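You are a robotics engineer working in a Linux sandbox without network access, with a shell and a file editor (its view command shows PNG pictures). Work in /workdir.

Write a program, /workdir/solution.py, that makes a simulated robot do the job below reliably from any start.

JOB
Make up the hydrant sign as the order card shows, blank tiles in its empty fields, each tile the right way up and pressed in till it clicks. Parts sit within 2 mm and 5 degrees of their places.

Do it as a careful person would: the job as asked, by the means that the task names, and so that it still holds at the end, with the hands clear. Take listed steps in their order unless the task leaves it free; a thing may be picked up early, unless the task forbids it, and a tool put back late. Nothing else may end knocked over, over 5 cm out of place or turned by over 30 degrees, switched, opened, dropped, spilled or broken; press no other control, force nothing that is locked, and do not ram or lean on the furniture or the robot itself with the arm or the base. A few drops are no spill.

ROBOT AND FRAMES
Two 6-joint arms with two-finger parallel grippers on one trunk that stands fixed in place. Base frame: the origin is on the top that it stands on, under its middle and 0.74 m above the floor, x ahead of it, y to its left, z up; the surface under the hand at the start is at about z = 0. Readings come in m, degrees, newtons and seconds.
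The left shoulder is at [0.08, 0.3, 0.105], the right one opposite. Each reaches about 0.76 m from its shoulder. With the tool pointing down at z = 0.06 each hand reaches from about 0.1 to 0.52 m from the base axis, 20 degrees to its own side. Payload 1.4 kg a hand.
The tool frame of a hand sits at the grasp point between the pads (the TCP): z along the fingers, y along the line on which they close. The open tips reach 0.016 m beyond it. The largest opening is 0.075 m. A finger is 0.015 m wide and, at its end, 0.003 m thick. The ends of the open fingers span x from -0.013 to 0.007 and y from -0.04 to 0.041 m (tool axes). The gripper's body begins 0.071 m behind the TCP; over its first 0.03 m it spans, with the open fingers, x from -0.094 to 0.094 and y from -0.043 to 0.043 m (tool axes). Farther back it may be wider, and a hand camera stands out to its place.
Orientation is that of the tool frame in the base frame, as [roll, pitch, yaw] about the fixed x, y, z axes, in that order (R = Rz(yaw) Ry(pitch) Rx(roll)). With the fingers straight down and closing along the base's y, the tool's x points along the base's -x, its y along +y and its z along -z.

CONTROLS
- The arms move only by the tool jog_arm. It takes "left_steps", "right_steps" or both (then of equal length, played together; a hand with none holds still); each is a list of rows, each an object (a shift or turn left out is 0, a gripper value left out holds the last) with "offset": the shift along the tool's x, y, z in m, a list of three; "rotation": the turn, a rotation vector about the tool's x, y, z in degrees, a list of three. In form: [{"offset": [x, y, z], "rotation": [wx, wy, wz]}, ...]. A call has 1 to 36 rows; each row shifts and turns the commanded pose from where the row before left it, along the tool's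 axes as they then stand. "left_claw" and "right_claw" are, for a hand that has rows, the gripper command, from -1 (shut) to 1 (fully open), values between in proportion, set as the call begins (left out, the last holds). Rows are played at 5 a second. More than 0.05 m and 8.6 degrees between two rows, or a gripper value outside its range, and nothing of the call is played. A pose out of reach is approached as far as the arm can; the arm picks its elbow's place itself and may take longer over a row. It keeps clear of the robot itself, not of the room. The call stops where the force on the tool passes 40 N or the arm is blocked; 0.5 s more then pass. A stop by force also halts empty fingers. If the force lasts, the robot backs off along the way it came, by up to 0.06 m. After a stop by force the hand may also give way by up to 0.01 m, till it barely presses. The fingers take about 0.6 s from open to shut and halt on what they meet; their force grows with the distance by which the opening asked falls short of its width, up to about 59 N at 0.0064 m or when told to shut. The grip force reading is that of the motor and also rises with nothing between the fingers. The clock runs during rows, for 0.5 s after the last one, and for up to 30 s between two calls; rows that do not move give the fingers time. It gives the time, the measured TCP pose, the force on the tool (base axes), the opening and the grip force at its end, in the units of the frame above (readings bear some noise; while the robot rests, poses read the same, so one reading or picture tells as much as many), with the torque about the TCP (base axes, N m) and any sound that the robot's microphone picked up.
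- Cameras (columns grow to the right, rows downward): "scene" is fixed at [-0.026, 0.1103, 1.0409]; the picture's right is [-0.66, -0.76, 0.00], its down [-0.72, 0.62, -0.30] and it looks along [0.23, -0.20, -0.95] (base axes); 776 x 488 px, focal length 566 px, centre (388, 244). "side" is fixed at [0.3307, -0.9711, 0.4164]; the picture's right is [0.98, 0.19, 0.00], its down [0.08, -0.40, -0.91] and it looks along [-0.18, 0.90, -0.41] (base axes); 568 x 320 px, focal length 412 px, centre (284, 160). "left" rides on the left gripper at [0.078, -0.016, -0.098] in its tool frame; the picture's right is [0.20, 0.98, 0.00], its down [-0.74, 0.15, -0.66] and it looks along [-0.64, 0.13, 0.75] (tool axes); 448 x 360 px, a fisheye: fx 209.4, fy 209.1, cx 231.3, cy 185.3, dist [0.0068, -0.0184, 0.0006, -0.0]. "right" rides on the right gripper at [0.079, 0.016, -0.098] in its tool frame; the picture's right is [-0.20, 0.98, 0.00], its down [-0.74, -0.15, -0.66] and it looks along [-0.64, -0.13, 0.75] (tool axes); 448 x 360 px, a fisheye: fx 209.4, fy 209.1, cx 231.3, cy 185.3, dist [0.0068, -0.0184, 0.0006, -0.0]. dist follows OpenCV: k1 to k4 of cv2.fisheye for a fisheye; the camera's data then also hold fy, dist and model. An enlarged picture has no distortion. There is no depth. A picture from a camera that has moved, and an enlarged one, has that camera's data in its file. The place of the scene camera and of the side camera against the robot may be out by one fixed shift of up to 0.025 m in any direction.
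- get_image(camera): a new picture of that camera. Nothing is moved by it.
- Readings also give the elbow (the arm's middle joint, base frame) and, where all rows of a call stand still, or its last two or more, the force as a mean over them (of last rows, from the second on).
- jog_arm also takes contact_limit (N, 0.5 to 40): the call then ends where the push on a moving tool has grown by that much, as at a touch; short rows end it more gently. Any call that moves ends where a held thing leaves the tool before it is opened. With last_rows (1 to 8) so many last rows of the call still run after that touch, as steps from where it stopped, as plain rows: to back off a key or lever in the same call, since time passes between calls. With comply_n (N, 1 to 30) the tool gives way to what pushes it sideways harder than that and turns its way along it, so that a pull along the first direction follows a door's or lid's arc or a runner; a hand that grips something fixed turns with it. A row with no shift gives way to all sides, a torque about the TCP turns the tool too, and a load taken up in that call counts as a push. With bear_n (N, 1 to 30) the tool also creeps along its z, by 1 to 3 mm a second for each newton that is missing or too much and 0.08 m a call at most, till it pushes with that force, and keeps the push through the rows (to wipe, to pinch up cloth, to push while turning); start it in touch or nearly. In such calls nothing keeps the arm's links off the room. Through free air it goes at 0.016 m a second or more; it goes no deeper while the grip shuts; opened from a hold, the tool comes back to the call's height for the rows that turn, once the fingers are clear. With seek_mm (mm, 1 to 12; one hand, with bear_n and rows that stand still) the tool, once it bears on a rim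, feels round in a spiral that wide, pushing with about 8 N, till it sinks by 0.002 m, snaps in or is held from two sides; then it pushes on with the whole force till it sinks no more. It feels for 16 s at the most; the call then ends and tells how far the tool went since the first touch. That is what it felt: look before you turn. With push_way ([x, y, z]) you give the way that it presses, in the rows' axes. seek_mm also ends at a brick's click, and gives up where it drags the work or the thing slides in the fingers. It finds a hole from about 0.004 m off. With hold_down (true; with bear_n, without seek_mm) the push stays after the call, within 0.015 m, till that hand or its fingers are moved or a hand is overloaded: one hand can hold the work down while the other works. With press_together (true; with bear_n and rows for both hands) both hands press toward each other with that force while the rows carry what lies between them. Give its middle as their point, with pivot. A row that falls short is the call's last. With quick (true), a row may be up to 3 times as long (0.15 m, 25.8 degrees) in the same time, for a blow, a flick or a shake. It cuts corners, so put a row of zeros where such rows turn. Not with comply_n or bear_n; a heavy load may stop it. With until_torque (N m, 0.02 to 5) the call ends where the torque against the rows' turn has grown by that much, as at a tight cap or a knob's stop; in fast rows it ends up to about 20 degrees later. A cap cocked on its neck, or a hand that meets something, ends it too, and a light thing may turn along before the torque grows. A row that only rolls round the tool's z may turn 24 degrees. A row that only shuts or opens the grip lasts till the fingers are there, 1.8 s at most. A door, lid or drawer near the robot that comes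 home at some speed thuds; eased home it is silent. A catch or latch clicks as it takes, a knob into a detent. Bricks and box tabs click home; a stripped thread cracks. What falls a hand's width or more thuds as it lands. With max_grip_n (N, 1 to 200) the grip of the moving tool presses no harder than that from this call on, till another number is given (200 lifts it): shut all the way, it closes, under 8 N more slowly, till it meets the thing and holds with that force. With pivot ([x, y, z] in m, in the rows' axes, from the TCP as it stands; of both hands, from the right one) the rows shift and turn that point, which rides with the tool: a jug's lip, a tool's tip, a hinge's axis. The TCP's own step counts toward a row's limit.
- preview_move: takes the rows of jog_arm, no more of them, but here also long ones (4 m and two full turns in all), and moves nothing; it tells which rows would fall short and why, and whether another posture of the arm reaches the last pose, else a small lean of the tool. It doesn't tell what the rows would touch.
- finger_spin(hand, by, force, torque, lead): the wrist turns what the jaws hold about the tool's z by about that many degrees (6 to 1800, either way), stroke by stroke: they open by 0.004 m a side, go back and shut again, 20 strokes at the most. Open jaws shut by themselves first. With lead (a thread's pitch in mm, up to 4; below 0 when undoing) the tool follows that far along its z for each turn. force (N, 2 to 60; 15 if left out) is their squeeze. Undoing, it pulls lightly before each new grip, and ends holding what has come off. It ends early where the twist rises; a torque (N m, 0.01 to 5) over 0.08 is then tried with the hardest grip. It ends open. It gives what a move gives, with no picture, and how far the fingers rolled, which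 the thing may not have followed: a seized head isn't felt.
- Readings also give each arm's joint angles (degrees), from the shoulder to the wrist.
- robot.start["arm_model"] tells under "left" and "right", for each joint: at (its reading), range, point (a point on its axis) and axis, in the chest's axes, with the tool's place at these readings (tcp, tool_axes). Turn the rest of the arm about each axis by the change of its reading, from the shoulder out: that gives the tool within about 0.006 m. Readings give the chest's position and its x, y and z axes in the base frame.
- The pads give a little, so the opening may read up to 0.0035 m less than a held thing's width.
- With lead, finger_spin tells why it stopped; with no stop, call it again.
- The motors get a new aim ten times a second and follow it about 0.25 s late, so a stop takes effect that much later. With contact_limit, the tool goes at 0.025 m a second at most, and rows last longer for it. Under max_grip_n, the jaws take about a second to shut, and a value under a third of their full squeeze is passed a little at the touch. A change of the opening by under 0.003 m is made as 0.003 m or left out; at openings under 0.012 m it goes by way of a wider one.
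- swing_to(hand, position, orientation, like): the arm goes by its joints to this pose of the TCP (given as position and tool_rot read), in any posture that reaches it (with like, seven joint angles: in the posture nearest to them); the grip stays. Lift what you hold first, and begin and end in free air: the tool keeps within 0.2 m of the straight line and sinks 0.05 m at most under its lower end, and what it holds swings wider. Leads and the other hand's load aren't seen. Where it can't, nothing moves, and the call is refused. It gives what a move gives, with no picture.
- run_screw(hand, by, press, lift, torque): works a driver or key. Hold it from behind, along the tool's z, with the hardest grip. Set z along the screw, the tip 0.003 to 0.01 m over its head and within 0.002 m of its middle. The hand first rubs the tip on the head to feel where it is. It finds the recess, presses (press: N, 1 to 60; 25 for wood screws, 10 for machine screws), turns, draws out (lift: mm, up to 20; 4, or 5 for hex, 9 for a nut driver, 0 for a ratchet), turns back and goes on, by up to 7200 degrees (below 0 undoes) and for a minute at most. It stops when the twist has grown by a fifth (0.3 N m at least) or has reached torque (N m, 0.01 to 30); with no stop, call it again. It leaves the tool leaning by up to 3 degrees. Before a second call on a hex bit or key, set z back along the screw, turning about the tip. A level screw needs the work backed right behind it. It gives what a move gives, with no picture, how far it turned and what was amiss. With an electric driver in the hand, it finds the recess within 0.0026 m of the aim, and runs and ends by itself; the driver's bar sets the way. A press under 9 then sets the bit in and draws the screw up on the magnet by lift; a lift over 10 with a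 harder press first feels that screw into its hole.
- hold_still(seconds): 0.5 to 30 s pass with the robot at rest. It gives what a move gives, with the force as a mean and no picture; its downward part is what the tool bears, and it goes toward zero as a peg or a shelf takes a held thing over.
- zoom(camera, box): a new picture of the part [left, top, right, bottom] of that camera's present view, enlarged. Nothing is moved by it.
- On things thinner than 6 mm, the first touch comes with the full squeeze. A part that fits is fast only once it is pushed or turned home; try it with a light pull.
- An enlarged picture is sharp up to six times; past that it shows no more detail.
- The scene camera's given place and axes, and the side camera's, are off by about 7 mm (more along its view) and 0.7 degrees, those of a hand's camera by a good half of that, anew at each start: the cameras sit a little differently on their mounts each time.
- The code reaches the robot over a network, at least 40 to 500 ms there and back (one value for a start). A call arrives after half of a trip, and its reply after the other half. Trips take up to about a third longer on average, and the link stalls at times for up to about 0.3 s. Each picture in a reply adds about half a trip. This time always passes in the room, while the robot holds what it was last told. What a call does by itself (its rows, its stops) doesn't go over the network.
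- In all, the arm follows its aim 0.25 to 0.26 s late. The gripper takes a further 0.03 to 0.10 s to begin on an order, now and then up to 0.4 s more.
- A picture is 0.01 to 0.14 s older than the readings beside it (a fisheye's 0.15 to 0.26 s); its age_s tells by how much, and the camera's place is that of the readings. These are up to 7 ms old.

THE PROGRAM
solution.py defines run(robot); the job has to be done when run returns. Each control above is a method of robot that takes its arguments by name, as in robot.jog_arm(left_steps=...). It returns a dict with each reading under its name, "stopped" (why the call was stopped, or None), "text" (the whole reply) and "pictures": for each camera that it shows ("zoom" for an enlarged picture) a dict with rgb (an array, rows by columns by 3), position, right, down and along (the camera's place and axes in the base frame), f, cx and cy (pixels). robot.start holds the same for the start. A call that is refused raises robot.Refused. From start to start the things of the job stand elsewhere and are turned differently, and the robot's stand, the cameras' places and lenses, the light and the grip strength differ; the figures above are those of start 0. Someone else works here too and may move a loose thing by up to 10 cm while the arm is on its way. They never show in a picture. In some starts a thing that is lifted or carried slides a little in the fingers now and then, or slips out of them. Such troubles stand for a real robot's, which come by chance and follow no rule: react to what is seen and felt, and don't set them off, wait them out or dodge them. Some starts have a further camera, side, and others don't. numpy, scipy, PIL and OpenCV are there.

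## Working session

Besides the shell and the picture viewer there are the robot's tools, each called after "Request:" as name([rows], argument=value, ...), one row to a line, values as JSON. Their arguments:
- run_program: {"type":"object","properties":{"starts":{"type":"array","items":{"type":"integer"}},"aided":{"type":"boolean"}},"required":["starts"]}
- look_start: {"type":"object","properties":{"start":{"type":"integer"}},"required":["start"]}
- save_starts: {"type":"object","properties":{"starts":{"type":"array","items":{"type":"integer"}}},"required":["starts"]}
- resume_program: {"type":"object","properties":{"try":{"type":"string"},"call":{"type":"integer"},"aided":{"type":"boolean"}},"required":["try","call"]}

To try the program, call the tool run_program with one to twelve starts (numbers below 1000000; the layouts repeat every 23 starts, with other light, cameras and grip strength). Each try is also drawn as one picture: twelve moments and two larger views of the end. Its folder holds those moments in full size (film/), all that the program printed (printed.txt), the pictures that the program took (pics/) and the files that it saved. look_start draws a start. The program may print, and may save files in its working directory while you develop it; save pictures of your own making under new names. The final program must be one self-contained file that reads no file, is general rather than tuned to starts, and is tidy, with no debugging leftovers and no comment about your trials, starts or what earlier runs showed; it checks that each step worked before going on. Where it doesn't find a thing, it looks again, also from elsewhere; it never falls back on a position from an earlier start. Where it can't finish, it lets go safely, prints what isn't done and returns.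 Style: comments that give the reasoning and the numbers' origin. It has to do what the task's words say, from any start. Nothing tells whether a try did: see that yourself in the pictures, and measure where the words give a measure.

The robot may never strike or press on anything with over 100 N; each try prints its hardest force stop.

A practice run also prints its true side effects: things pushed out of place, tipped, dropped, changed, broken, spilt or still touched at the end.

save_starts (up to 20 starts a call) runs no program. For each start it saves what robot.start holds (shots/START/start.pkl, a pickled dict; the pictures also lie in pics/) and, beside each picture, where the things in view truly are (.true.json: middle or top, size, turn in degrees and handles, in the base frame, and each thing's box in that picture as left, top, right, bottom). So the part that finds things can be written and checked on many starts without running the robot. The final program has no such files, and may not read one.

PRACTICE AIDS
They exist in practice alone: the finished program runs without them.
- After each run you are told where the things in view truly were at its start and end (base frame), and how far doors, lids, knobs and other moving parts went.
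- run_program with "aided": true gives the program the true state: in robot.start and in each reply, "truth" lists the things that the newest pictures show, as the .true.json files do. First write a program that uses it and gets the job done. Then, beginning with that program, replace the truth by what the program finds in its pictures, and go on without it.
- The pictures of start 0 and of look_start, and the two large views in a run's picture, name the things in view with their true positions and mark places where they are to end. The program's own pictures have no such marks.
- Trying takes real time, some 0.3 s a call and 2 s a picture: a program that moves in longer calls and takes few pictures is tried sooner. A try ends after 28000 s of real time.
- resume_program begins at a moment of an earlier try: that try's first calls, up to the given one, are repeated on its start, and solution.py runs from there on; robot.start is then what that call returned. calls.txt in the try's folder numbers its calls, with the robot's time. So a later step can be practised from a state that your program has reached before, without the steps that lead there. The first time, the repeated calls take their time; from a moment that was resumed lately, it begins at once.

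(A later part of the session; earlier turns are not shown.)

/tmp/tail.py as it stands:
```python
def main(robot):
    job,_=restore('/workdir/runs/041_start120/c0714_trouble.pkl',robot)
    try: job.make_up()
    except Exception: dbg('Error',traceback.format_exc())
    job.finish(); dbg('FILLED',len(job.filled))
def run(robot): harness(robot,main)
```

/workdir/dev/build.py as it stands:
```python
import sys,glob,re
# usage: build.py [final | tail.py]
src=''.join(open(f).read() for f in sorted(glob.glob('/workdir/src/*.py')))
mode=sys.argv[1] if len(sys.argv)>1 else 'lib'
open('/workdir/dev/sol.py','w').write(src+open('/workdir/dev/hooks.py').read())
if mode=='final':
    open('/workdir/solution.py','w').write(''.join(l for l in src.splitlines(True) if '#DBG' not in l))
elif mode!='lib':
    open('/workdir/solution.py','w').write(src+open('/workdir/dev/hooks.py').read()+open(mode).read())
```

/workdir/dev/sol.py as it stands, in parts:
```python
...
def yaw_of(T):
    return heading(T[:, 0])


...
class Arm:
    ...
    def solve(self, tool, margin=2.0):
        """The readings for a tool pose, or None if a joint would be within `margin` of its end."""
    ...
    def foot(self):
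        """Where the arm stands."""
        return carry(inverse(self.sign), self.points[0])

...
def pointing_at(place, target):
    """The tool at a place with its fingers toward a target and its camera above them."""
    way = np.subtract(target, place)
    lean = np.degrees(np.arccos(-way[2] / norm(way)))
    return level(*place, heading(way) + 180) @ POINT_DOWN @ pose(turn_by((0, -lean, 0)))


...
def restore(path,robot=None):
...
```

```bash
cd /workdir; cat src/30_arm.py; cat dev/hooks.py
```

```text
# ---------------------------------------------------------------------------
# The arms
# ---------------------------------------------------------------------------
class Trouble(Exception):
    """A step did not work out."""


def finger_points(opening, side):
    """The outer shape of a finger as (x, thickness, height over its tip), from pictures of its side."""
    shape = np.array([(7, 3, 0), (0, 3, 0), (-8, 3, 0), (7, 0, 0), (-8, 0, 0), (-12, 4, 4), (-17, 6, 10), (7, 11, 25),
                      (-28, 10, 22), (-52, 20, 40), (-94, 28, 50), (7, 30, 60), (-45, 30, 60), (-94, 30, 90)], float)
    return np.c_[shape[:, 0], side * (opening / 2 + shape[:, 1]), TIPS - shape[:, 2]]


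def find_tip_corners(picture, brightest, mount, shade):
    """The pixels of the open fingers' front corners, and whether nothing dark adjoins them in `brightest`.

    Each is the point of a dark patch that lies farthest out, taken in a fivefold enlargement. `shade` says where
    between dark (0) and light (1) the patch ends. A finger's end is a wedge, which fills its convex hull but for
    the grain of its outline, a twentieth.
    """
    view, corners, bare, half = inverse(mount), [], True, 32
    for corner in TIP_CORNERS:
        here, beside, beyond = picture.pixels(view, corner + np.array([(0, 0, 0), (0, 1, 0), (0, 0, 1)]))
        out = (beside - here)[::-1] * (-1, 1) / norm(beside - here)
        out *= np.sign(out @ (beyond - here))
        patch = cv2.getRectSubPix(brightest, (2 * half + 1,) * 2, tuple(here))
        patch = cv2.resize(patch, None, fx=5, fy=5, interpolation=cv2.INTER_CUBIC)
        dark = patch < np.interp(shade, (0, 1), np.percentile(patch, (3, 70)))
        _, labels, stats, _ = cv2.connectedComponentsWithStats(dark.astype(np.uint8))
        finger = np.argwhere(labels == 1 + stats[1:, cv2.CC_STAT_AREA].argmax())[:, ::-1]
        finger = (finger - 2) / 5 - half
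        reach = finger @ out
        end = finger[reach > reach.max() - 1.5].mean(0)
        corners.append(here + end + out * (reach.max() - end @ out))
        wedge = finger[np.linalg.norm(finger - end, axis=1) < 18].astype(np.float32)
        bare &= len(wedge) / 25 > 0.95 * cv2.contourArea(cv2.convexHull(wedge))
    return np.array(corners), bare


def row_between(start, end):
    """The row of jog_arm from one tool pose to another."""
    step = untwist(inverse(start) @ end)
    return {"offset": (step[:3] / 1000).tolist(), "rotation": step[3:].tolist()}


class Arm:
    """One arm. Poses are those of the true tool in the sign's frame, angles are the motors' readings."""

    TURNING = [0, 1, 3, 4, 5, 6]  # the third of the seven joints in the readings is fixed
    TABLE_BOX = [90, 5, 370, 230]  # of the hand's camera: as much as can be enlarged without great distortion
    CARD_BOX = [90, 10, 370, 190]  # what the fingers point at from afar
    WIDE_BOX = [130, 30, 330, 200]  # the fingertips and all below the camera
    TILE_BOX = [140, 60, 320, 240]  # from travelling height, a tile below the hand and ASTRAY round it
    SIGN_BOX = [100, 25, 360, 255]  # enough of the sign's print to fix its distance, over any field
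    NEAR_BOX = [160, 105, 300, 245]  # what is between the fingers, and 40 mm round it

    def __init__(self, robot, name):
        self.robot, self.name, self.reply = robot, name, robot.start
        model = robot.start["arm_model"][name]
        chest = pose(np.array(robot.start["chest axes"]).T, 1000 * np.array(robot.start["chest position"]))
        self.at, self.limits = (np.array(model[key])[self.TURNING] for key in ("at", "range"))
        self.points = carry(chest, 1000 * np.array(model["point"])[self.TURNING])
        axes = np.array(model["axis"])[self.TURNING] @ chest[:3, :3].T
        self.axes = axes / np.linalg.norm(axes, axis=1, keepdims=True)
        self.home = chest @ pose(Rotation.from_matrix(np.array(model["tool_axes"]).T).as_matrix(),
                                 1000 * np.array(model["tcp"]))
        self.lens = Picture(robot.start["pictures"][name])
        self.given_mount = self.mount = inverse(self.read_pose()) @ self.lens.camera
        self.offsets = np.zeros(6)  # true angles less readings
        self.sign = np.eye(4)  # the sign in the base frame, as this arm finds it
        self.sightings = []  # readings, each with the view of the sign that the camera then had
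        self.tips = None  # a picture of the hand's camera, and the pixels of TIP_CORNERS in it
        self.aim = self.angles()  # what the motors were last told
        self.lags = 0.6 * np.array([-STICTION, STICTION])  # how far each joint trails, going down and going up
        self.heard = ""  # the sounds in the replies to this arm's moves

    # -- kinematics --
    def chain(self, angles):
        """The tool in the base frame, and each joint's axis and a point on it."""
        T, axes, points = np.eye(4), [], []
        for axis, point, change in zip(self.axes, self.points, angles - self.at):
            axes.append(T[:3, :3] @ axis)
            points.append(carry(T, point))
            turn = turn_by(axis * change)
            T = T @ pose(turn, point - turn @ point)
        return T @ self.home, np.array(axes), np.array(points)

    def converge(self, goal, angles):
        """The angles near the given ones that put the model's tool on a pose in the base frame."""
        lever = 200.0  # weighs turns against shifts
        for _ in range(25):
            T, axes, points = self.chain(angles)
            miss = np.r_[goal[:3, 3] - T[:3, 3], lever * np.radians(turn_of(goal @ inverse(T)))]
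            if norm(miss) < 0.01:
                return angles
            rates = np.c_[np.cross(axes, T[:3, 3] - points), lever * axes]
            step = np.degrees(np.linalg.solve(rates @ rates.T + 10 * np.eye(6), rates @ miss))
            angles = angles + step * min(1, 25 / np.abs(step).max())  # longer steps overshoot
        return None

    def solve(self, tool, margin=2.0):
        """The readings for a tool pose, or None if a joint would be within `margin` of its end."""
        goal = self.sign @ tool
        wrist = carry(goal, (-44, 0, 0)) - self.points[0]  # the roll axis runs 44 mm beside the fingers
        angles = np.array([self.axes[0, 2] * heading(wrist), 10, 100, 70, 90, 0])  # elbow up and hand down
        T, axes, _ = self.chain(angles)
        angles[5] = turn_of(goal @ inverse(T)) @ axes[5]
        angles = self.converge(goal, angles)
        if angles is None:
            return None
        angles = (angles - self.offsets + 180) % 360 - 180
        inside = (angles >= self.limits[:, 0] + margin) & (angles <= self.limits[:, 1] - margin)
        return angles if inside.all() and angles[2] > 20 else None  # a stretched elbow cannot steer

    def reach(self, tool):
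        """The readings for a tool pose. Far out the wrist does not bend enough, so the fingers may point outward."""
        axis = np.cross(self.outward(tool, 1)[:3, 3] - tool[:3, 3], (0, 0, 1))
        for lean in range(13):
            angles = self.solve(pose(turn_by(lean * axis) @ tool[:3, :3], tool[:3, 3]), margin=0.5)
            if angles is not None:
                return angles
        raise Trouble(f"a move leaves the reach of the {self.name} arm")

    def tool(self, angles=None):
        """The tool's pose at some readings, or else at the present ones."""
        return inverse(self.sign) @ self.chain((self.angles() if angles is None else angles) + self.offsets)[0]

    def foot(self):
        """Where the arm stands."""
        return carry(inverse(self.sign), self.points[0])

    def outward(self, tool, by):
        """A tool pose moved away from the arm's foot."""
        way = (tool[:3, 3] - self.foot()) * (1, 1, 0)
        return pose(place=by * way / norm(way)) @ tool

    def radius(self, tool):
        return norm((tool[:3, 3] - self.foot())[:2])

    def lifted(self, tool, by=None):
        """A tool pose so much higher, or else high enough to travel.

        Beside the arm's foot it also lies farther out, or the rising hand would meet the shoulder. That
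        begins only at a tile's height: a finger that passes a tile aslant rolls it over.
        """
        by = max(TRAVEL + TIPS - tool[2, 3], 0) if by is None else by
        return self.outward(shift(z=by) @ tool, 0.6 * max(by - THICK, 0) if self.radius(tool) < CRAMPED else 0)

    def leaning(self, angles, force, point):
        """How far beyond `angles` the soft joints must aim to push with a force (N) at a point."""
        _, axes, points = self.chain(angles + self.offsets)
        torques = np.cross(axes, carry(self.sign, point) - points) @ (self.sign[:3, :3] @ force) / 1000
        return np.degrees(torques / STIFFNESS)

    # -- readings --
    def read_pose(self):
        turn = Rotation.from_euler("xyz", self.reply[self.name + "_tool_rot"], degrees=True).as_matrix()
        return pose(turn, 1000 * np.array(self.reply[self.name + "_position"]))

    def angles(self, read=None):
        """The joint readings, refined by the pose's reading, which has more digits."""
        coarse = np.array(self.reply[self.name + "_joint angles"])[self.TURNING]
        fine = self.converge(self.read_pose() if read is None else read, coarse)
        return coarse if fine is None else fine

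    def opening(self):
        return 1000 * self.reply[self.name + "_width"]

    def force(self):
        reading = self.reply.get(self.name + "_mean force", self.reply[self.name + "_wrist_force"])
        return np.array(reading) @ self.sign[:3, :3]

    # -- moves --
    def swing(self, angles):
        """A move by the joints. Unlike rows it names its end outright, so it also clears their drift."""
        T = self.chain(angles)[0]
        try:
            self.reply = self.robot.swing_to(
                hand=self.name, position=(T[:3, 3] / 1000).tolist(), like=np.insert(angles, 2, 0).tolist(),
                orientation=Rotation.from_matrix(T[:3, :3]).as_euler("xyz", degrees=True).tolist())
        except self.robot.Refused as refusal:
            raise Trouble(f"the {self.name} arm cannot swing there: {refusal}") from refusal
        self.aim = np.array(angles, float)

    def rows(self, path):
        """The rows along a list of angles, split to stay under the 50 mm and 8.6 degrees that a row may have."""
        rows, before = [], self.aim
        for angles in path:
            step = untwist(inverse(self.chain(before)[0]) @ self.chain(angles)[0])
            count = int(max(norm(step[:3]) / 40, norm(step[3:]) / 8)) + 1
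            poses = [self.chain(part)[0] for part in np.linspace(before, angles, count + 1)]
            rows += [row_between(start, end) for start, end in zip(poses, poses[1:])]
            before = angles
        return rows

    def play(self, path, opening=None):
        """Aim at each of the angles in turn, a fifth of a second each. Returns whether the arm got to the end."""
        rows = self.rows(path)
        claw = {} if opening is None else {self.name + "_claw": float(np.clip(2 * opening / OPENING - 1, -1, 1))}
        for first in range(0, len(rows), 36):
            self.reply = self.robot.jog_arm(**{self.name + "_steps": rows[first:first + 36]}, **claw)
            self.heard += str(self.reply.get("heard") or "")
            if self.reply["stopped"] or "out of reach" in self.reply["text"]:
                dbg('SHORT', self.reply["text"][:400])  #DBG
                self.aim = self.angles()
                with suppress(Trouble):  # close to its body the robot refuses every swing
                    self.swing(self.aim)
                return False
        self.aim = np.array(path[-1], float)
        return True

    def allows(self, way, descent):
        """Whether the robot would play a way and a descent to the end; it alone knows where the arm meets its body."""
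        poses = [self.chain(angles)[0] for angles in [self.aim] + way[::-(len(way) // 30 + 1)][::-1] + descent]
        rows = [row_between(start, end) for start, end in zip(poses, poses[1:])]
        return "fall short" not in self.robot.preview_move(**{self.name + "_steps": rows})["text"]

    def wait(self, rows, opening=None):
        self.play([self.aim] * rows, opening)

    def creep(self, goal, opening=None):
        """Go to a posture close by, each joint aiming beyond it by as much as its friction holds it back.

        That changes with the load, so every joint that has clearly moved corrects its own estimate.
        """
        now = self.angles()
        move, joints = goal - now, np.arange(6)
        way = (move > 0).astype(int)
        lag = self.lags[way, joints] * (np.abs(move) > 0.08)
        count = int(np.clip(np.abs(move)[:3].max() / 0.4, 2, 12))
        if not self.play(list(np.linspace(now, goal, count + 1)[1:] + lag) + [goal + lag] * 2, opening):
            raise Trouble(f"the {self.name} arm was stopped short of its aim")
        trailing = np.clip(self.aim - self.angles(), -1.5 * STICTION, 1.5 * STICTION)
        self.lags[way, joints] += 0.4 * (trailing - lag) * (np.abs(move) > 0.5)
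        dbg('creep', now, 'move', goal - now, 'used', lag, 'lag', self.aim - self.angles(), 'miss', untwist(inverse(self.tool(goal)) @ self.tool()))  #DBG

    def straight(self, start, end, step):
        """The angles along a straight line between two tool poses, `step` mm apart."""
        count = int(norm(end[:3, 3] - start[:3, 3]) / step) + 1
        turn, path = turn_of(end @ inverse(start)), []
        for share in np.arange(1, count + 1) / count:
            place = start[:3, 3] + share * (end[:3, 3] - start[:3, 3])
            path.append(self.reach(pose(turn_by(share * turn) @ start[:3, :3], place)))
        return path

    # -- the hand's camera --
    def look(self, box):
        """An enlarged picture, the readings it was taken at, and the view of the sign that these predict."""
        picture = Picture(self.robot.zoom(camera=self.name, box=box)["pictures"]["zoom"])
        angles = self.angles(picture.camera @ inverse(self.given_mount))
        return picture, angles, inverse(self.tool(angles) @ self.mount)

    def fingers(self):
        """The fingers' ends, their roots and the racks between them, as bodies in the camera's picture."""
        bodies = [np.array(list(product((-94, 4), (-45, 45), (-60, -75))))]
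        for side, part in product((-1, 1), (slice(0, 9), slice(7, 14))):
            outer = finger_points(self.opening(), side)[part]
            bodies.append(np.r_[outer, outer * (1, 0, 1) + (0, side * self.opening() / 2, 0)])
        return [(inverse(self.mount), corners) for corners in bodies]

    def calibrate(self):
        """Fit the joints' offsets, the camera's mount and the sign's place to all that was seen of them.

        The first joint gets no offset: it would only turn the sign's place about the arm's foot. Each miss
        counts in units of its scatter: 0.6 mm and 0.15 degrees for a view, 0.15 pixels for a fingertip.
        """
        def unpack(values):
            return np.r_[0, values[:5]], self.given_mount @ twist(values[5:11]), level(*values[11:])

        def misses(values):
            offsets, mount, sign = unpack(values)
            # The usual sizes of the errors, from the robot's description, keep unseen ones near zero.
            terms = [values[:11] / (1, 1, 4, 1.5, 1, 4, 4, 4, 0.4, 0.4, 0.4), [(values[13] - SIGN_HEIGHT) / 5]]
            for angles, view in self.sightings:
                by_joints, by_sight = self.chain(angles + offsets)[0], sign @ inverse(mount @ view)
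                terms.append(untwist(inverse(by_sight) @ by_joints) / (0.6, 0.6, 0.6, 0.15, 0.15, 0.15))
            if self.tips is not None:
                picture, pixels = self.tips
                terms.append((picture.pixels(inverse(mount), TIP_CORNERS) - pixels).ravel() / 0.15)
            return np.concatenate(terms)

        def slopes(values):
            here = misses(values)
            return np.array([misses(values + 0.01 * unit) - here for unit in np.eye(len(values))]).T / 0.01

        mounting = untwist(inverse(self.given_mount) @ self.mount)
        start = np.r_[self.offsets[1:], mounting, self.sign[:3, 3], yaw_of(self.sign)]
        fit = least_squares(misses, start, jac=slopes, x_scale=1.0, max_nfev=12)
        self.offsets, self.mount, self.sign = unpack(fit.x)
        dbg(self.name, 'cal', fit.x, 'rms', np.sqrt(np.mean(fit.fun ** 2)))  #DBG

import pickle, json, time as _time, traceback, builtins
np.set_printoptions(suppress=True,precision=2,linewidth=220)
_out=None; _rob=None
def dbg(*a):
    a=[round(float(x),2) if isinstance(x,(float,np.floating)) else x for x in a]
    if _out: builtins.print(f'[{_rob.n} {_rob.t:.0f}s]',*a,file=_out,flush=True)
    else: builtins.print(*a)
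def keep(name,obj):
    if _out: pickle.dump(obj,open(f'{name}.pkl','wb'))
def overlay(name,picture,*things):
    im=picture.rgb[...,::-1].copy(); im=cv2.resize(im,None,fx=1,fy=1)
    for (view,edges),col in zip(things,[(0,255,0),(255,0,255),(0,255,255),(255,255,0)]*9):
        e=edges(inverse(view)[:3,3]) if callable(edges) else edges
        for u in picture.pixels(view,e[:,:3]): cv2.circle(im,tuple(np.round(u*8).astype(int).clip(-9999,9999).tolist()),4,col,-1,shift=3)
    if _out:
        cv2.imwrite(f'o{_rob.n:04d}_{name}.jpg',im)
        d=dict(picture.__dict__); d['rgb']=cv2.imencode('.jpg',d['rgb'],[1,97])[1]; d.pop('grey')
        pickle.dump((d,[t[0] for t in things]),open(f'r{_rob.n:04d}_{name}.pkl','wb'))
    return im
def rawpic(f):
    d,views=pickle.load(open(f,'rb')); d['rgb']=cv2.imdecode(d['rgb'],1); d['grey']=d['rgb'][...,1].astype(np.float32); return _obj(Picture,d),views
def loadpic(p):
    c=json.load(open(p+'.json')); c['rgb']=cv2.imread(p+'.png')[:,:,::-1].copy(); return Picture(c)
class Spy:
    def __init__(s,robot): s.robot=robot; s.start=robot.start; s.Refused=robot.Refused; s.n=0; s.t=0; s.t0=_time.time(); s.log=[]
    def __getattr__(s,name):
        def call(**kw):
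            if _time.time()-s.t0>4500: raise KeyboardInterrupt('watchdog')
            r=getattr(s.robot,name)(**kw); s.n+=1; s.t=r.get('time_s',s.t)
            s.log.append((s.n,name,{k:v for k,v in kw.items() if not k.endswith('steps')},{k:v for k,v in r.items() if k not in('pictures','text')}))
            extra={k:v for k,v in r.items() if not k.startswith(('left','right','chest')) and k not in('text','time_s','pictures','truth','taken') and v}
            if extra: dbg('   *',name,extra)
            return r
        return call
def harness(robot,main):
    global _out,_rob
    _out=open('out.txt','w'); _rob=Spy(robot); t=_time.time()
    try: main(_rob)
    except BaseException: traceback.print_exc(file=_out); traceback.print_exc(limit=-2)
    dbg('real',_time.time()-t,'cpu',_time.process_time()); pickle.dump(_rob.log,open('log.pkl','wb'))
def checkpoint(job,name,**more):
    if not _out: return
    def strip(a): 
        d=dict(a.__dict__); d.pop('robot'); d['reply']={k:v for k,v in a.reply.items() if k!='pictures'}
        d['lens']=a.lens.__dict__; d['tips']=None if a.tips is None else (a.tips[0].__dict__,a.tips[1]); return d
    d={k:v for k,v in job.__dict__.items() if k not in('robot','arms','working','scene','loose','carried','failed','before','last','patches','fetched')}; d['failed']=[]; d['last']=None if job.last is None else job.last.__dict__; d['before']=None if job.before is None else job.before.__dict__; d['carried']=None if job.carried is None else (job.carried[0].__dict__,job.carried[1],job.carried[2].__dict__)
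    pickle.dump(dict(job=d,arms=[strip(a) for a in job.arms],working=None if job.working is None else job.arms.index(job.working),
        scene=job.scene.__dict__,loose=[t.__dict__ for t in job.loose],more=more,n=_rob.n),open(f'c{_rob.n:04d}_{name}.pkl','wb'))
    dbg('checkpoint',name)
def _obj(c,d):
    o=c.__new__(c); o.__dict__.update(d); return o
def restore(path,robot=None):
    d=pickle.load(open(path,'rb')); job=_obj(Job,d['job']); job.robot=robot; job.arms=[]
    for a in d['arms']:
        a=_obj(Arm,a); a.robot=robot; a.lens=_obj(Picture,a.lens)
        if a.tips is not None: a.tips=(_obj(Picture,a.tips[0]),a.tips[1])
        job.arms.append(a)
    job.working=None if d['working'] is None else job.arms[d['working']]
    job.scene=_obj(Picture,d['scene']); job.loose=[_obj(Tile,t) for t in d['loose']]
    if job.__dict__.get('before'): job.before=_obj(Picture,job.before)
    job.last=_obj(Tile,job.last) if job.__dict__.get('last') else None
    for k,v in dict(fetched=[],patches=[],lost=[],swung=None,strokes=0).items(): job.__dict__.setdefault(k,v)
    for k,v in dict(doubts=0,visited=False,refusals=0,face_down=False).items(): setattr(Tile,k,v)
    if job.__dict__.get('carried'): job.carried=(_obj(Tile,job.carried[0]),job.carried[1],_obj(Grip,job.carried[2]))
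    if robot is not None: robot.n=d['n']
    return job,d['more']
```

```bash
cd /workdir; cat src/00_head.py; ls runs/045_start139; cat runs/045_start139/out.txt | cut -c1-200 | tail -20; grep -h "card at" runs/04[45]_*/out.txt | cut -c1-120 | awk 'NR%2==0'
```

```text
"""Make up a hydrant sign from loose tiles as its order card shows.

1. The scene camera finds the sign. Its middle is the origin of all places: x runs to the right of its
   print, y to the top, z up from its face. Lengths are in mm, angles in degrees.
2. The card is read as a picture of ink for each field, and the tiles are matched to these pictures.
3. The arms' readings are several degrees out, and a recess has only half a millimetre of play. So each
   arm first learns its own errors by looking at the sign, and its camera guides each pick and placing.
4. A tile is dipped into its recess by a corner, slid against two walls, levelled, and pressed till it
   snaps. One that no arm can take straight to its field is first laid where an arm can.
5. After a mishap the hand is emptied, all tiles are found anew, and the plan is made again.
"""
from contextlib import contextmanager, suppress
from functools import cache
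from itertools import cycle, islice, product

import cv2
import numpy as np
from scipy.ndimage import binary_fill_holes, gaussian_filter1d
from scipy.optimize import least_squares, linear_sum_assignment, linprog
from scipy.spatial.transform import Rotation

# ---------------------------------------------------------------------------
# The parts. Their sizes are measured in enlarged pictures of them.
# ---------------------------------------------------------------------------
SIGN = (250.0, 200.0)  # to the outside of the red border
WHITE = (214.0, 164.0)  # to its inside
BAR, STEM = (0, 25.0, (201.8, 5.8)), (0, -3.9, (5.8, 52.0))  # the middle and size of the black T's two strokes
SIGN_HEIGHT = 16.3  # of its face over the table
TABLE = -SIGN_HEIGHT
HOLDER = (292.0, 208.0)  # the plate that the sign is fixed on
STAND = [(HOLDER, -10.3), ((282.0, 62.0), 0.0), (SIGN, 0.0)]  # size and top of that plate, its clamps and the sign

FLAT = WIDE, NARROW, NUMBER = (25.0, 38.0), (12.0, 38.0), (50.0, 24.0)  # tiles for a character, a comma, the number
THICK = 9.0  # of every tile
ROUNDING = 0.6  # the radius of a tile's edges
EDGEWISE = {(THICK, max(size), min(size)): size for size in FLAT}  # tiles standing on a long side

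# The middle and tile of each field in reading order: four characters and the number, then three groups like "12,4".
FIELDS = [(x, 56.0, WIDE) for x in (-86.4, -49.4, -22.0, 5.4)] + [(72.0, 60.0, NUMBER)] + [
    (x + dx, y, size) for x, y in ((-53.8, -3.0), (53.8, -3.0), (0.0, -55.0))
    for dx, size in ((-34.6, WIDE), (-7.2, WIDE), (13.7, NARROW), (34.6, WIDE))]
PLAY = 0.5  # a recess is so much larger than its tile
RECESS = 2.9  # so deep a tile sinks before it is pressed
PROUD = 5.0  # so far a tile stands out of the sign once it has snapped in

CARD_SCALE = 1.224  # of the sign as the card draws it
CARD_BOARD = (-210.0, 210.0, -131.0, 171.0)  # the card's left, right, bottom and top edge from that drawing's middle

# ---------------------------------------------------------------------------
# The robot
# ---------------------------------------------------------------------------
TIPS, OPENING = 16.0, 75.0  # the fingertips beyond the TCP and their largest opening, from the robot's description
# The open fingers' front corners as the hand's camera sees them: rounded off, so a little short of the given ends.
TIP_CORNERS = np.array([(7.0, side * 38.7, TIPS - 1.8) for side in (-1, 1)])
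FOOT_PLATE = (72.0, 200.0), 20.0  # size and height of the plate under each arm, from the scene camera's picture
STIFFNESS = np.array([80.0, 80.0, 80.0, 10.0, 10.0, 10.0])  # N m a radian: each joint's torque over its lag
STICTION = np.array([0.5, 0.9, 0.8, 0.6, 0.3, 0.5])  # how far short of its aim each joint comes to rest at most
CRAMPED = 150.0  # nearer than this to its arm's axis, a hand that rises meets the shoulder
ELBOW_ROOM = 210.0  # beyond this it can also roll, with its 94 mm of rack behind and the camera in front
calls.txt
film
film.png
log.pkl
out.txt
pics
printed.txt
solution.py
Refused: it found no way there; nothing moved

The above exception was the direct cause of the following exception:

Traceback (most recent call last):
  File "solution.py", line 2067, in run
    job.prepare()
    ~~~~~~~~~~~^^
  File "solution.py", line 1412, in prepare
    self.find_card()
    ~~~~~~~~~~~~~~^^
  File "solution.py", line 1229, in find_card
    arm.swing(angles)
    ~~~~~~~~~^^^^^^^^
  File "solution.py", line 802, in swing
    raise Trouble(f"the {self.name} arm cannot swing there: {refusal}") from refusal
<run_path>.Trouble: the right arm cannot swing there: it found no way there; nothing moved

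[14 20s] FILLED 0
[14 20s] real 10.34 cpu 0.77
[138 122s] card at [-43.28 254.23 102.92  59.44   4.21   5.49]
[126 118s] card at [-25.76 236.15 102.67  59.39   5.17   8.2 ]
[108 100s] card at [-19.62 230.52  99.4   59.71  -5.08  -8.85]
[116 146s] card at [ 74.47 236.85 105.77  59.18  -0.71   1.09]
[116 124s] card at [ 25.1  204.14  98.77  59.27  -0.05   0.93]
[106 98s] card at [ -4.4  201.    99.35  59.95   2.11   3.77]
[114 96s] card at [  7.24 211.07  99.34  59.83   3.43   6.1 ]
[104 100s] card at [-55.35 199.59  99.22  59.86   3.14   5.32]
[118 126s] card at [-57.45 235.15  99.54  59.63   7.66  13.34]
[130 127s] card at [-21.25 277.37 103.32  59.59   0.09   1.13]
[108 107s] card at [ 79.77 206.71  99.14  60.02   1.49   2.61]
[114 91s] card at [-21.62 256.98  99.37  59.96  -2.19  -3.64]
[100 91s] card at [  6.6  226.61  98.89  59.73   6.92  12.03]
[101 92s] card at [-51.42 250.25  98.63  59.85   5.08   8.82]
[126 102s] card at [-16.95 226.56  99.52  59.83   4.34   7.42]
[134 125s] card at [-30.56 258.86 104.34  59.48   2.84   3.33]
[108 120s] card at [-28.85 255.13  99.5   59.99  -1.7   -2.94]
[106 103s] card at [-16.31 233.27  98.61  59.92  -0.68  -1.15]
[105 102s] card at [-22.24 250.15  99.13  59.84  -2.38  -4.26]
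[134 123s] card at [-86.88 259.79  99.09  59.26   2.7    4.45]
[120 124s] card at [ 38.32 213.26 102.77  59.58  -0.57  -1.59]
[116 108s] card at [-59.4  250.56  99.58  59.81   4.25   7.45]
[138 122s] card at [ 25.42 203.79 101.01  59.25   0.26   0.87]
```

```bash
cd /workdir; head -8 runs/045_start139/out.txt | cut -c1-220; cat runs/045_start139/calls.txt | cut -c1-260; ls runs/045_start139/pics; ls runs | tail -30 | tr '\n' ' '
```

```text
[8 8s] sign 1.0 [ 327.13 -207.21   26.39    0.51    0.32  -90.25] [ 325.89 -207.52   29.69    0.65    0.06  -90.27]
[11 14s] Error Traceback (most recent call last):
  File "solution.py", line 798, in swing
    self.reply = self.robot.swing_to(
                 ~~~~~~~~~~~~~~~~~~~^
        hand=self.name, position=(T[:3, 3] / 1000).tolist(), like=np.insert(angles, 2, 0).tolist(),
        ^^^^^^^^^^^^^^^^^^^^^^^^^^^^^^^^^^^^^^^^^^^^^^^^^^^^^^^^^^^^^^^^^^^^^^^^^^^^^^^^^^^^^^^^^^^
        orientation=Rotation.from_matrix(T[:3, :3]).as_euler("xyz", degrees=True).tolist())
1 1.1 s swing_to
2 2.6 s swing_to
3 4.0 s swing_to
4 5.1 s swing_to
5 6.6 s swing_to
6 8.0 s swing_to
7 8.0 s get_image
8 8.2 s zoom
9 9.8 s swing_to
10 13.6 s jog_arm
11 14.4 s swing_to
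12 18.3 s jog_arm
13 19.1 s swing_to
14 20.4 s swing_to
000_left.json
000_left.png
000_right.json
000_right.png
000_scene.json
000_scene.png
000_side.json
000_side.png
008_scene.json
008_scene.png
009_zoom.json
009_zoom.png
040_start119 040_start120 040_start121 041_start120 042_start120 043_start120 044_start122 044_start123 044_start124 044_start125 044_start126 044_start127 044_start128 044_start129 044_start130 044_start131 044_start132 044_start143 045_start133 045_start134 045_start135 045_start136 045_start137 045_start138 045_start139 045_start140 045_start141 045_start142 045_start144 045_start149 
```

View /workdir/runs/045_start139/film.png

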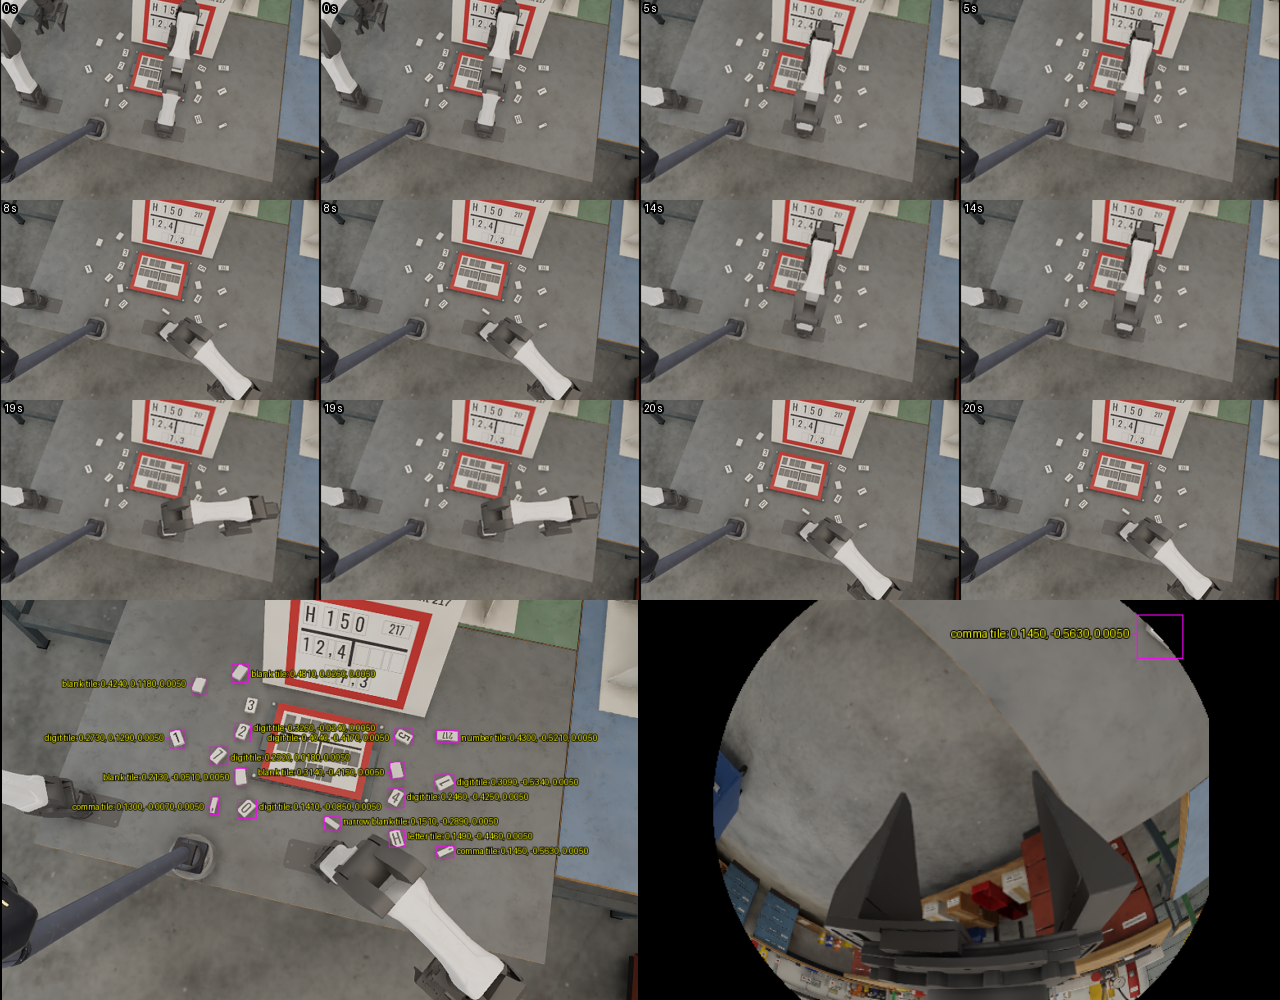

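```bash
cd /workdir; python3 dev/build.py lib >/dev/null; cat > dev/t_card.py <<'E'
from sol import *
import glob
for f in sorted(glob.glob('runs/04[45]_*/c*_prep.pkl')):
    job,_=restore(f)
    sy=job.arms[0].sign[:3,3]
    arm=sorted(job.arms,key=lambda a:abs(a.foot()[0]))[0]
    a=arm.solve(pointing_at((np.clip(arm.foot()[0], -80, 80), -70, 230), (0, 240, 150)))
    print(f[5:17],sy.round(),round(yaw_of(arm.sign)),arm.name,arm.foot().round(),None if a is None else a.round(), 'hand' if glob.glob(f[:18]+'o*cardwide*') else '')
print(arm.limits)
E
python3 dev/t_card.py
```

```text
044_start122 [313. -19.  16.] -90 right [ 277. -242.   46.] [ 81. -39. 128.  28. 152.  32.] hand
044_start123 [328. -12.  14.] -90 right [ 278. -264.   48.] [ 73. -39. 131.  24. 144.  19.] hand
044_start124 [341.  79.  15.] -91 left [-218. -283.   49.] [ 57. -52. 137.  29. 128.   6.] 
044_start125 [321.  21.  15.] -91 left [-275. -265.   49.] [ 74. -41. 132.  24. 147.  19.] hand
044_start126 [320.  84.  15.] -90 left [-218. -258.   49.] [ 67. -54. 135.  31. 139.  19.] hand
044_start127 [311. -69.  21.] -90 right [ 228. -246.   48.] [ 75. -52. 133.  32. 147.  25.] 
044_start128 [ 310. -122.   18.] -90 right [ 179. -272.   50.] [ 47. -61. 137.  33. 121.   8.] 
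044_start129 [307.  86.  16.] -89 left [-217. -245.   48.] [ 73. -54. 133.  34. 143.  20.] 
044_start130 [322. -63.  19.] -90 right [ 230. -264.   50.] [ 67. -51. 135.  29. 140.  16.] 
044_start131 [318.  33.  16.] -90 left [-267. -258.   48.] [ 74. -42. 132.  26. 145.  23.] hand
044_start132 [310. -23.  16.] -90 right [ 279. -261.   49.] [ 74. -39. 131.  25. 145.  23.] 
044_start143 [324. -16.  16.] -90 right [ 279. -255.   50.] [ 76. -40. 131.  25. 147.  25.] 
045_start133 [324. -23.  14.] -90 right [ 277. -268.   49.] [ 72. -39. 131.  25. 143.  22.] 
045_start134 [ 313. -217.   17.] -90 right [  76. -271.   50.] [-34. -64. 136.  42.  42. -17.] 
045_start135 [321.  80.  16.] -90 left [-221. -261.   48.] [ 66. -53. 135.  31. 138.  15.] 
045_start136 [333. -17.  19.] -89 right [ 283. -261.   49.] [ 76. -39. 131.  24. 149.  23.] hand
045_start137 [ 314. -217.   17.] -89 right [  80. -249.   47.] [-48. -64. 132.  50.  32. -22.] 
045_start138 [ 353. -128.   13.] -90 right [ 179. -262.   48.] [ 54. -62. 137.  34. 128.  12.] 
045_start140 [ 312. -217.   18.] -90 right [  81. -249.   48.] [-48. -64. 132.  50.  30. -26.] 
045_start141 [303. -19.  16.] -89 right [ 281. -237.   47.] [ 83. -38. 128.  28. 155.  31.] hand
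045_start142 [313. -66.  21.] -89 right [ 235. -253.   49.] [ 73. -50. 134.  30. 147.  17.] hand
045_start144 [318. -66.  19.] -90 right [ 225. -253.   48.] [ 71. -52. 134.  31. 144.  24.] 
045_start149 [321.  84.  15.] -90 left [-218. -261.   49.] [ 66. -54. 136.  31. 138.  19.] hand
[[-148.  173.]
 [ -88.  118.]
 [   2.  175.]
 [ -88.   88.]
 [   2.  178.]
 [-118.  118.]]
```

```bash
cd /workdir; for s in 133 134 136; do echo == $s; grep -n -B4 "TROUBLE" runs/045_start$s/out.txt | grep -v "creep" | cut -c1-420; done
```

```text
== 133
398-left_elbow: [0.106, 0.1252, 0.314]
399-right_position: [-0.0766, -0.5374, 0.1198]
400-right_tool_rot: [-180.0, 0.3, 60.1]
401-right_wrist_force: [0.0, 
402:[688 1028s] TROUBLE <run_path>.Trouble: the left arm was stopped on its way
--
435-[735 1089s] near 1.28 1.0 place [  62.6  -157.27   -3.68   -0.77    0.51   95.23] off [ 1.04  0.55  2.35  0.24  0.02 -0.09]
437-[738 1092s] nearmoved [-0.38 -0.15  0.06 -0.02  0.04 -0.09]
438-[738 1092s] near 0.58 1.0 place [  62.78 -157.63   -3.62   -0.81    0.52   95.14] off [ 1.1   0.47  2.68 -0.27 -0.07  0.4 ]
439:[738 1092s] TROUBLE <run_path>.Trouble: the fingers do not settle beside a tile
--
496-[845 1257s] nearmoved [-0.25 -0.37 -1.13  0.    0.09 -0.22]
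497-[845 1257s] near 0.0 0.96 place [ 400.31 -100.97   -4.23    0.18    0.   -179.65] off [ 1.87  0.1   0.23  0.38 -0.22  0.34]
498-[850 1269s] put [ 7.68 -0.81  2.87 -0.06 -1.33 -0.15] [-0.39 -0.65  5.76]
500:[853 1274s] TROUBLE <run_path>.Trouble: no tile for an open field is in reach
--
514-[894 1327s] nearmoved [ 0.47 -0.64 -0.6  -0.01 -0.03 -0.3 ]
515-[894 1327s] near 0.0 0.99 place [440.97 -56.68  -5.66  -0.01  -0.02  -0.14] off [-1.54  2.03 -0.6  -0.05  0.61  0.61]
516-[899 1342s] put [ 6.11 -0.31  3.27 -0.   -1.57  0.02] [-1.3  -1.11  4.96]
518:[902 1346s] TROUBLE <run_path>.Trouble: no tile for an open field is in reach
--
524-[925 1369s] nearmoved [ 0.28 -0.69  0.04 -0.   -0.02  0.06]
525-[925 1369s] near 0.0 0.99 place [435.26 -62.63  -2.93   0.01  -0.02  53.75] off [-0.17  1.13  1.56  0.03 -0.26 -0.06]
526-[930 1380s] put [-7.73  0.06  2.73 -0.15  1.73  0.1 ] [-0.09 -0.23  4.56]
528:[933 1384s] TROUBLE <run_path>.Trouble: no tile for an open field is in reach
== 134
151-left_grip_force: 0.1
152-left_joint angles: [85.6, 12.6, 0.0, 112.4, 52.0, 88.6, -10.7]
153-left_elbow: [0.066, 0.2229, 0.3628]
154-left hand out of reach, approached as far as the arm can: row 6 (row 6: the arm would meet the robot's b
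155:[287 381s] TROUBLE <run_path>.Trouble: the left arm was stopped short of its aim
--
411-[677 988s] PLAN right (12.0, 38.0) [  62.81 -169.82   -7.3    -0.      0.     89.64] 270 [  20.13   15.44 -103.54] [-116.75 -156.1    -7.3     0.      0.      0.  ]
412-[678 988s] refused
413-[678 988s] PLAN right (12.0, 38.0) [  62.81 -169.82   -7.3    -0.      0.     89.64] 90 [  0.   0. 118.] [-116.75 -156.1    -7.3     0.      0.      0.  ]
414-[680 993s] refused
415:[680 993s] TROUBLE <run_path>.Trouble: no tile for an open field is in reach
--
457-[721 1020s] PLAN right (12.0, 38.0) [  60.39 -173.46   -7.3     0.      0.     89.67] 270 [ -16.74   -8.16 -127.12] [-117.21 -176.1    -7.3     0.      0.      0.  ]
458-[722 1020s] refused
459-[722 1020s] PLAN right (12.0, 38.0) [  60.39 -173.46   -7.3     0.      0.     89.67] 270 [  24.51   11.96 -126.11] [-117.21 -176.1    -7.3     0.      0.      0.  ]
460-[723 1020s] refused
461:[723 1020s] TROUBLE <run_path>.Trouble: no tile for an open field is in reach
--
463-[735 1028s] survey []
464-[740 1037s] RAKE right (12.0, 38.0) [  60.39 -173.46  -16.3 ] [-1.  0.  0.] 4.5 -60 15
466-[745 1052s] raked [-1.13 -0.39  0.56  0.01 -0.35  0.14] [ 0.8 -0.4  0. ]
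467:[746 1052s] TROUBLE <run_path>.Trouble: no tile for an open field is in reach
== 136
154-left_grip_force: 0.0
155-left_joint angles: [83.3, 43.0, 0.0, 66.4, 76.2, 90.1, 114.2]
156-left_elbow: [0.0829, 0.1011, 0.2981]
157-left hand out of reach, approached as far as the arm can: row 5 (row 5: the arm would meet the robot's bo
158:[318 415s] TROUBLE <run_path>.Trouble: the left arm was stopped short of its aim
```

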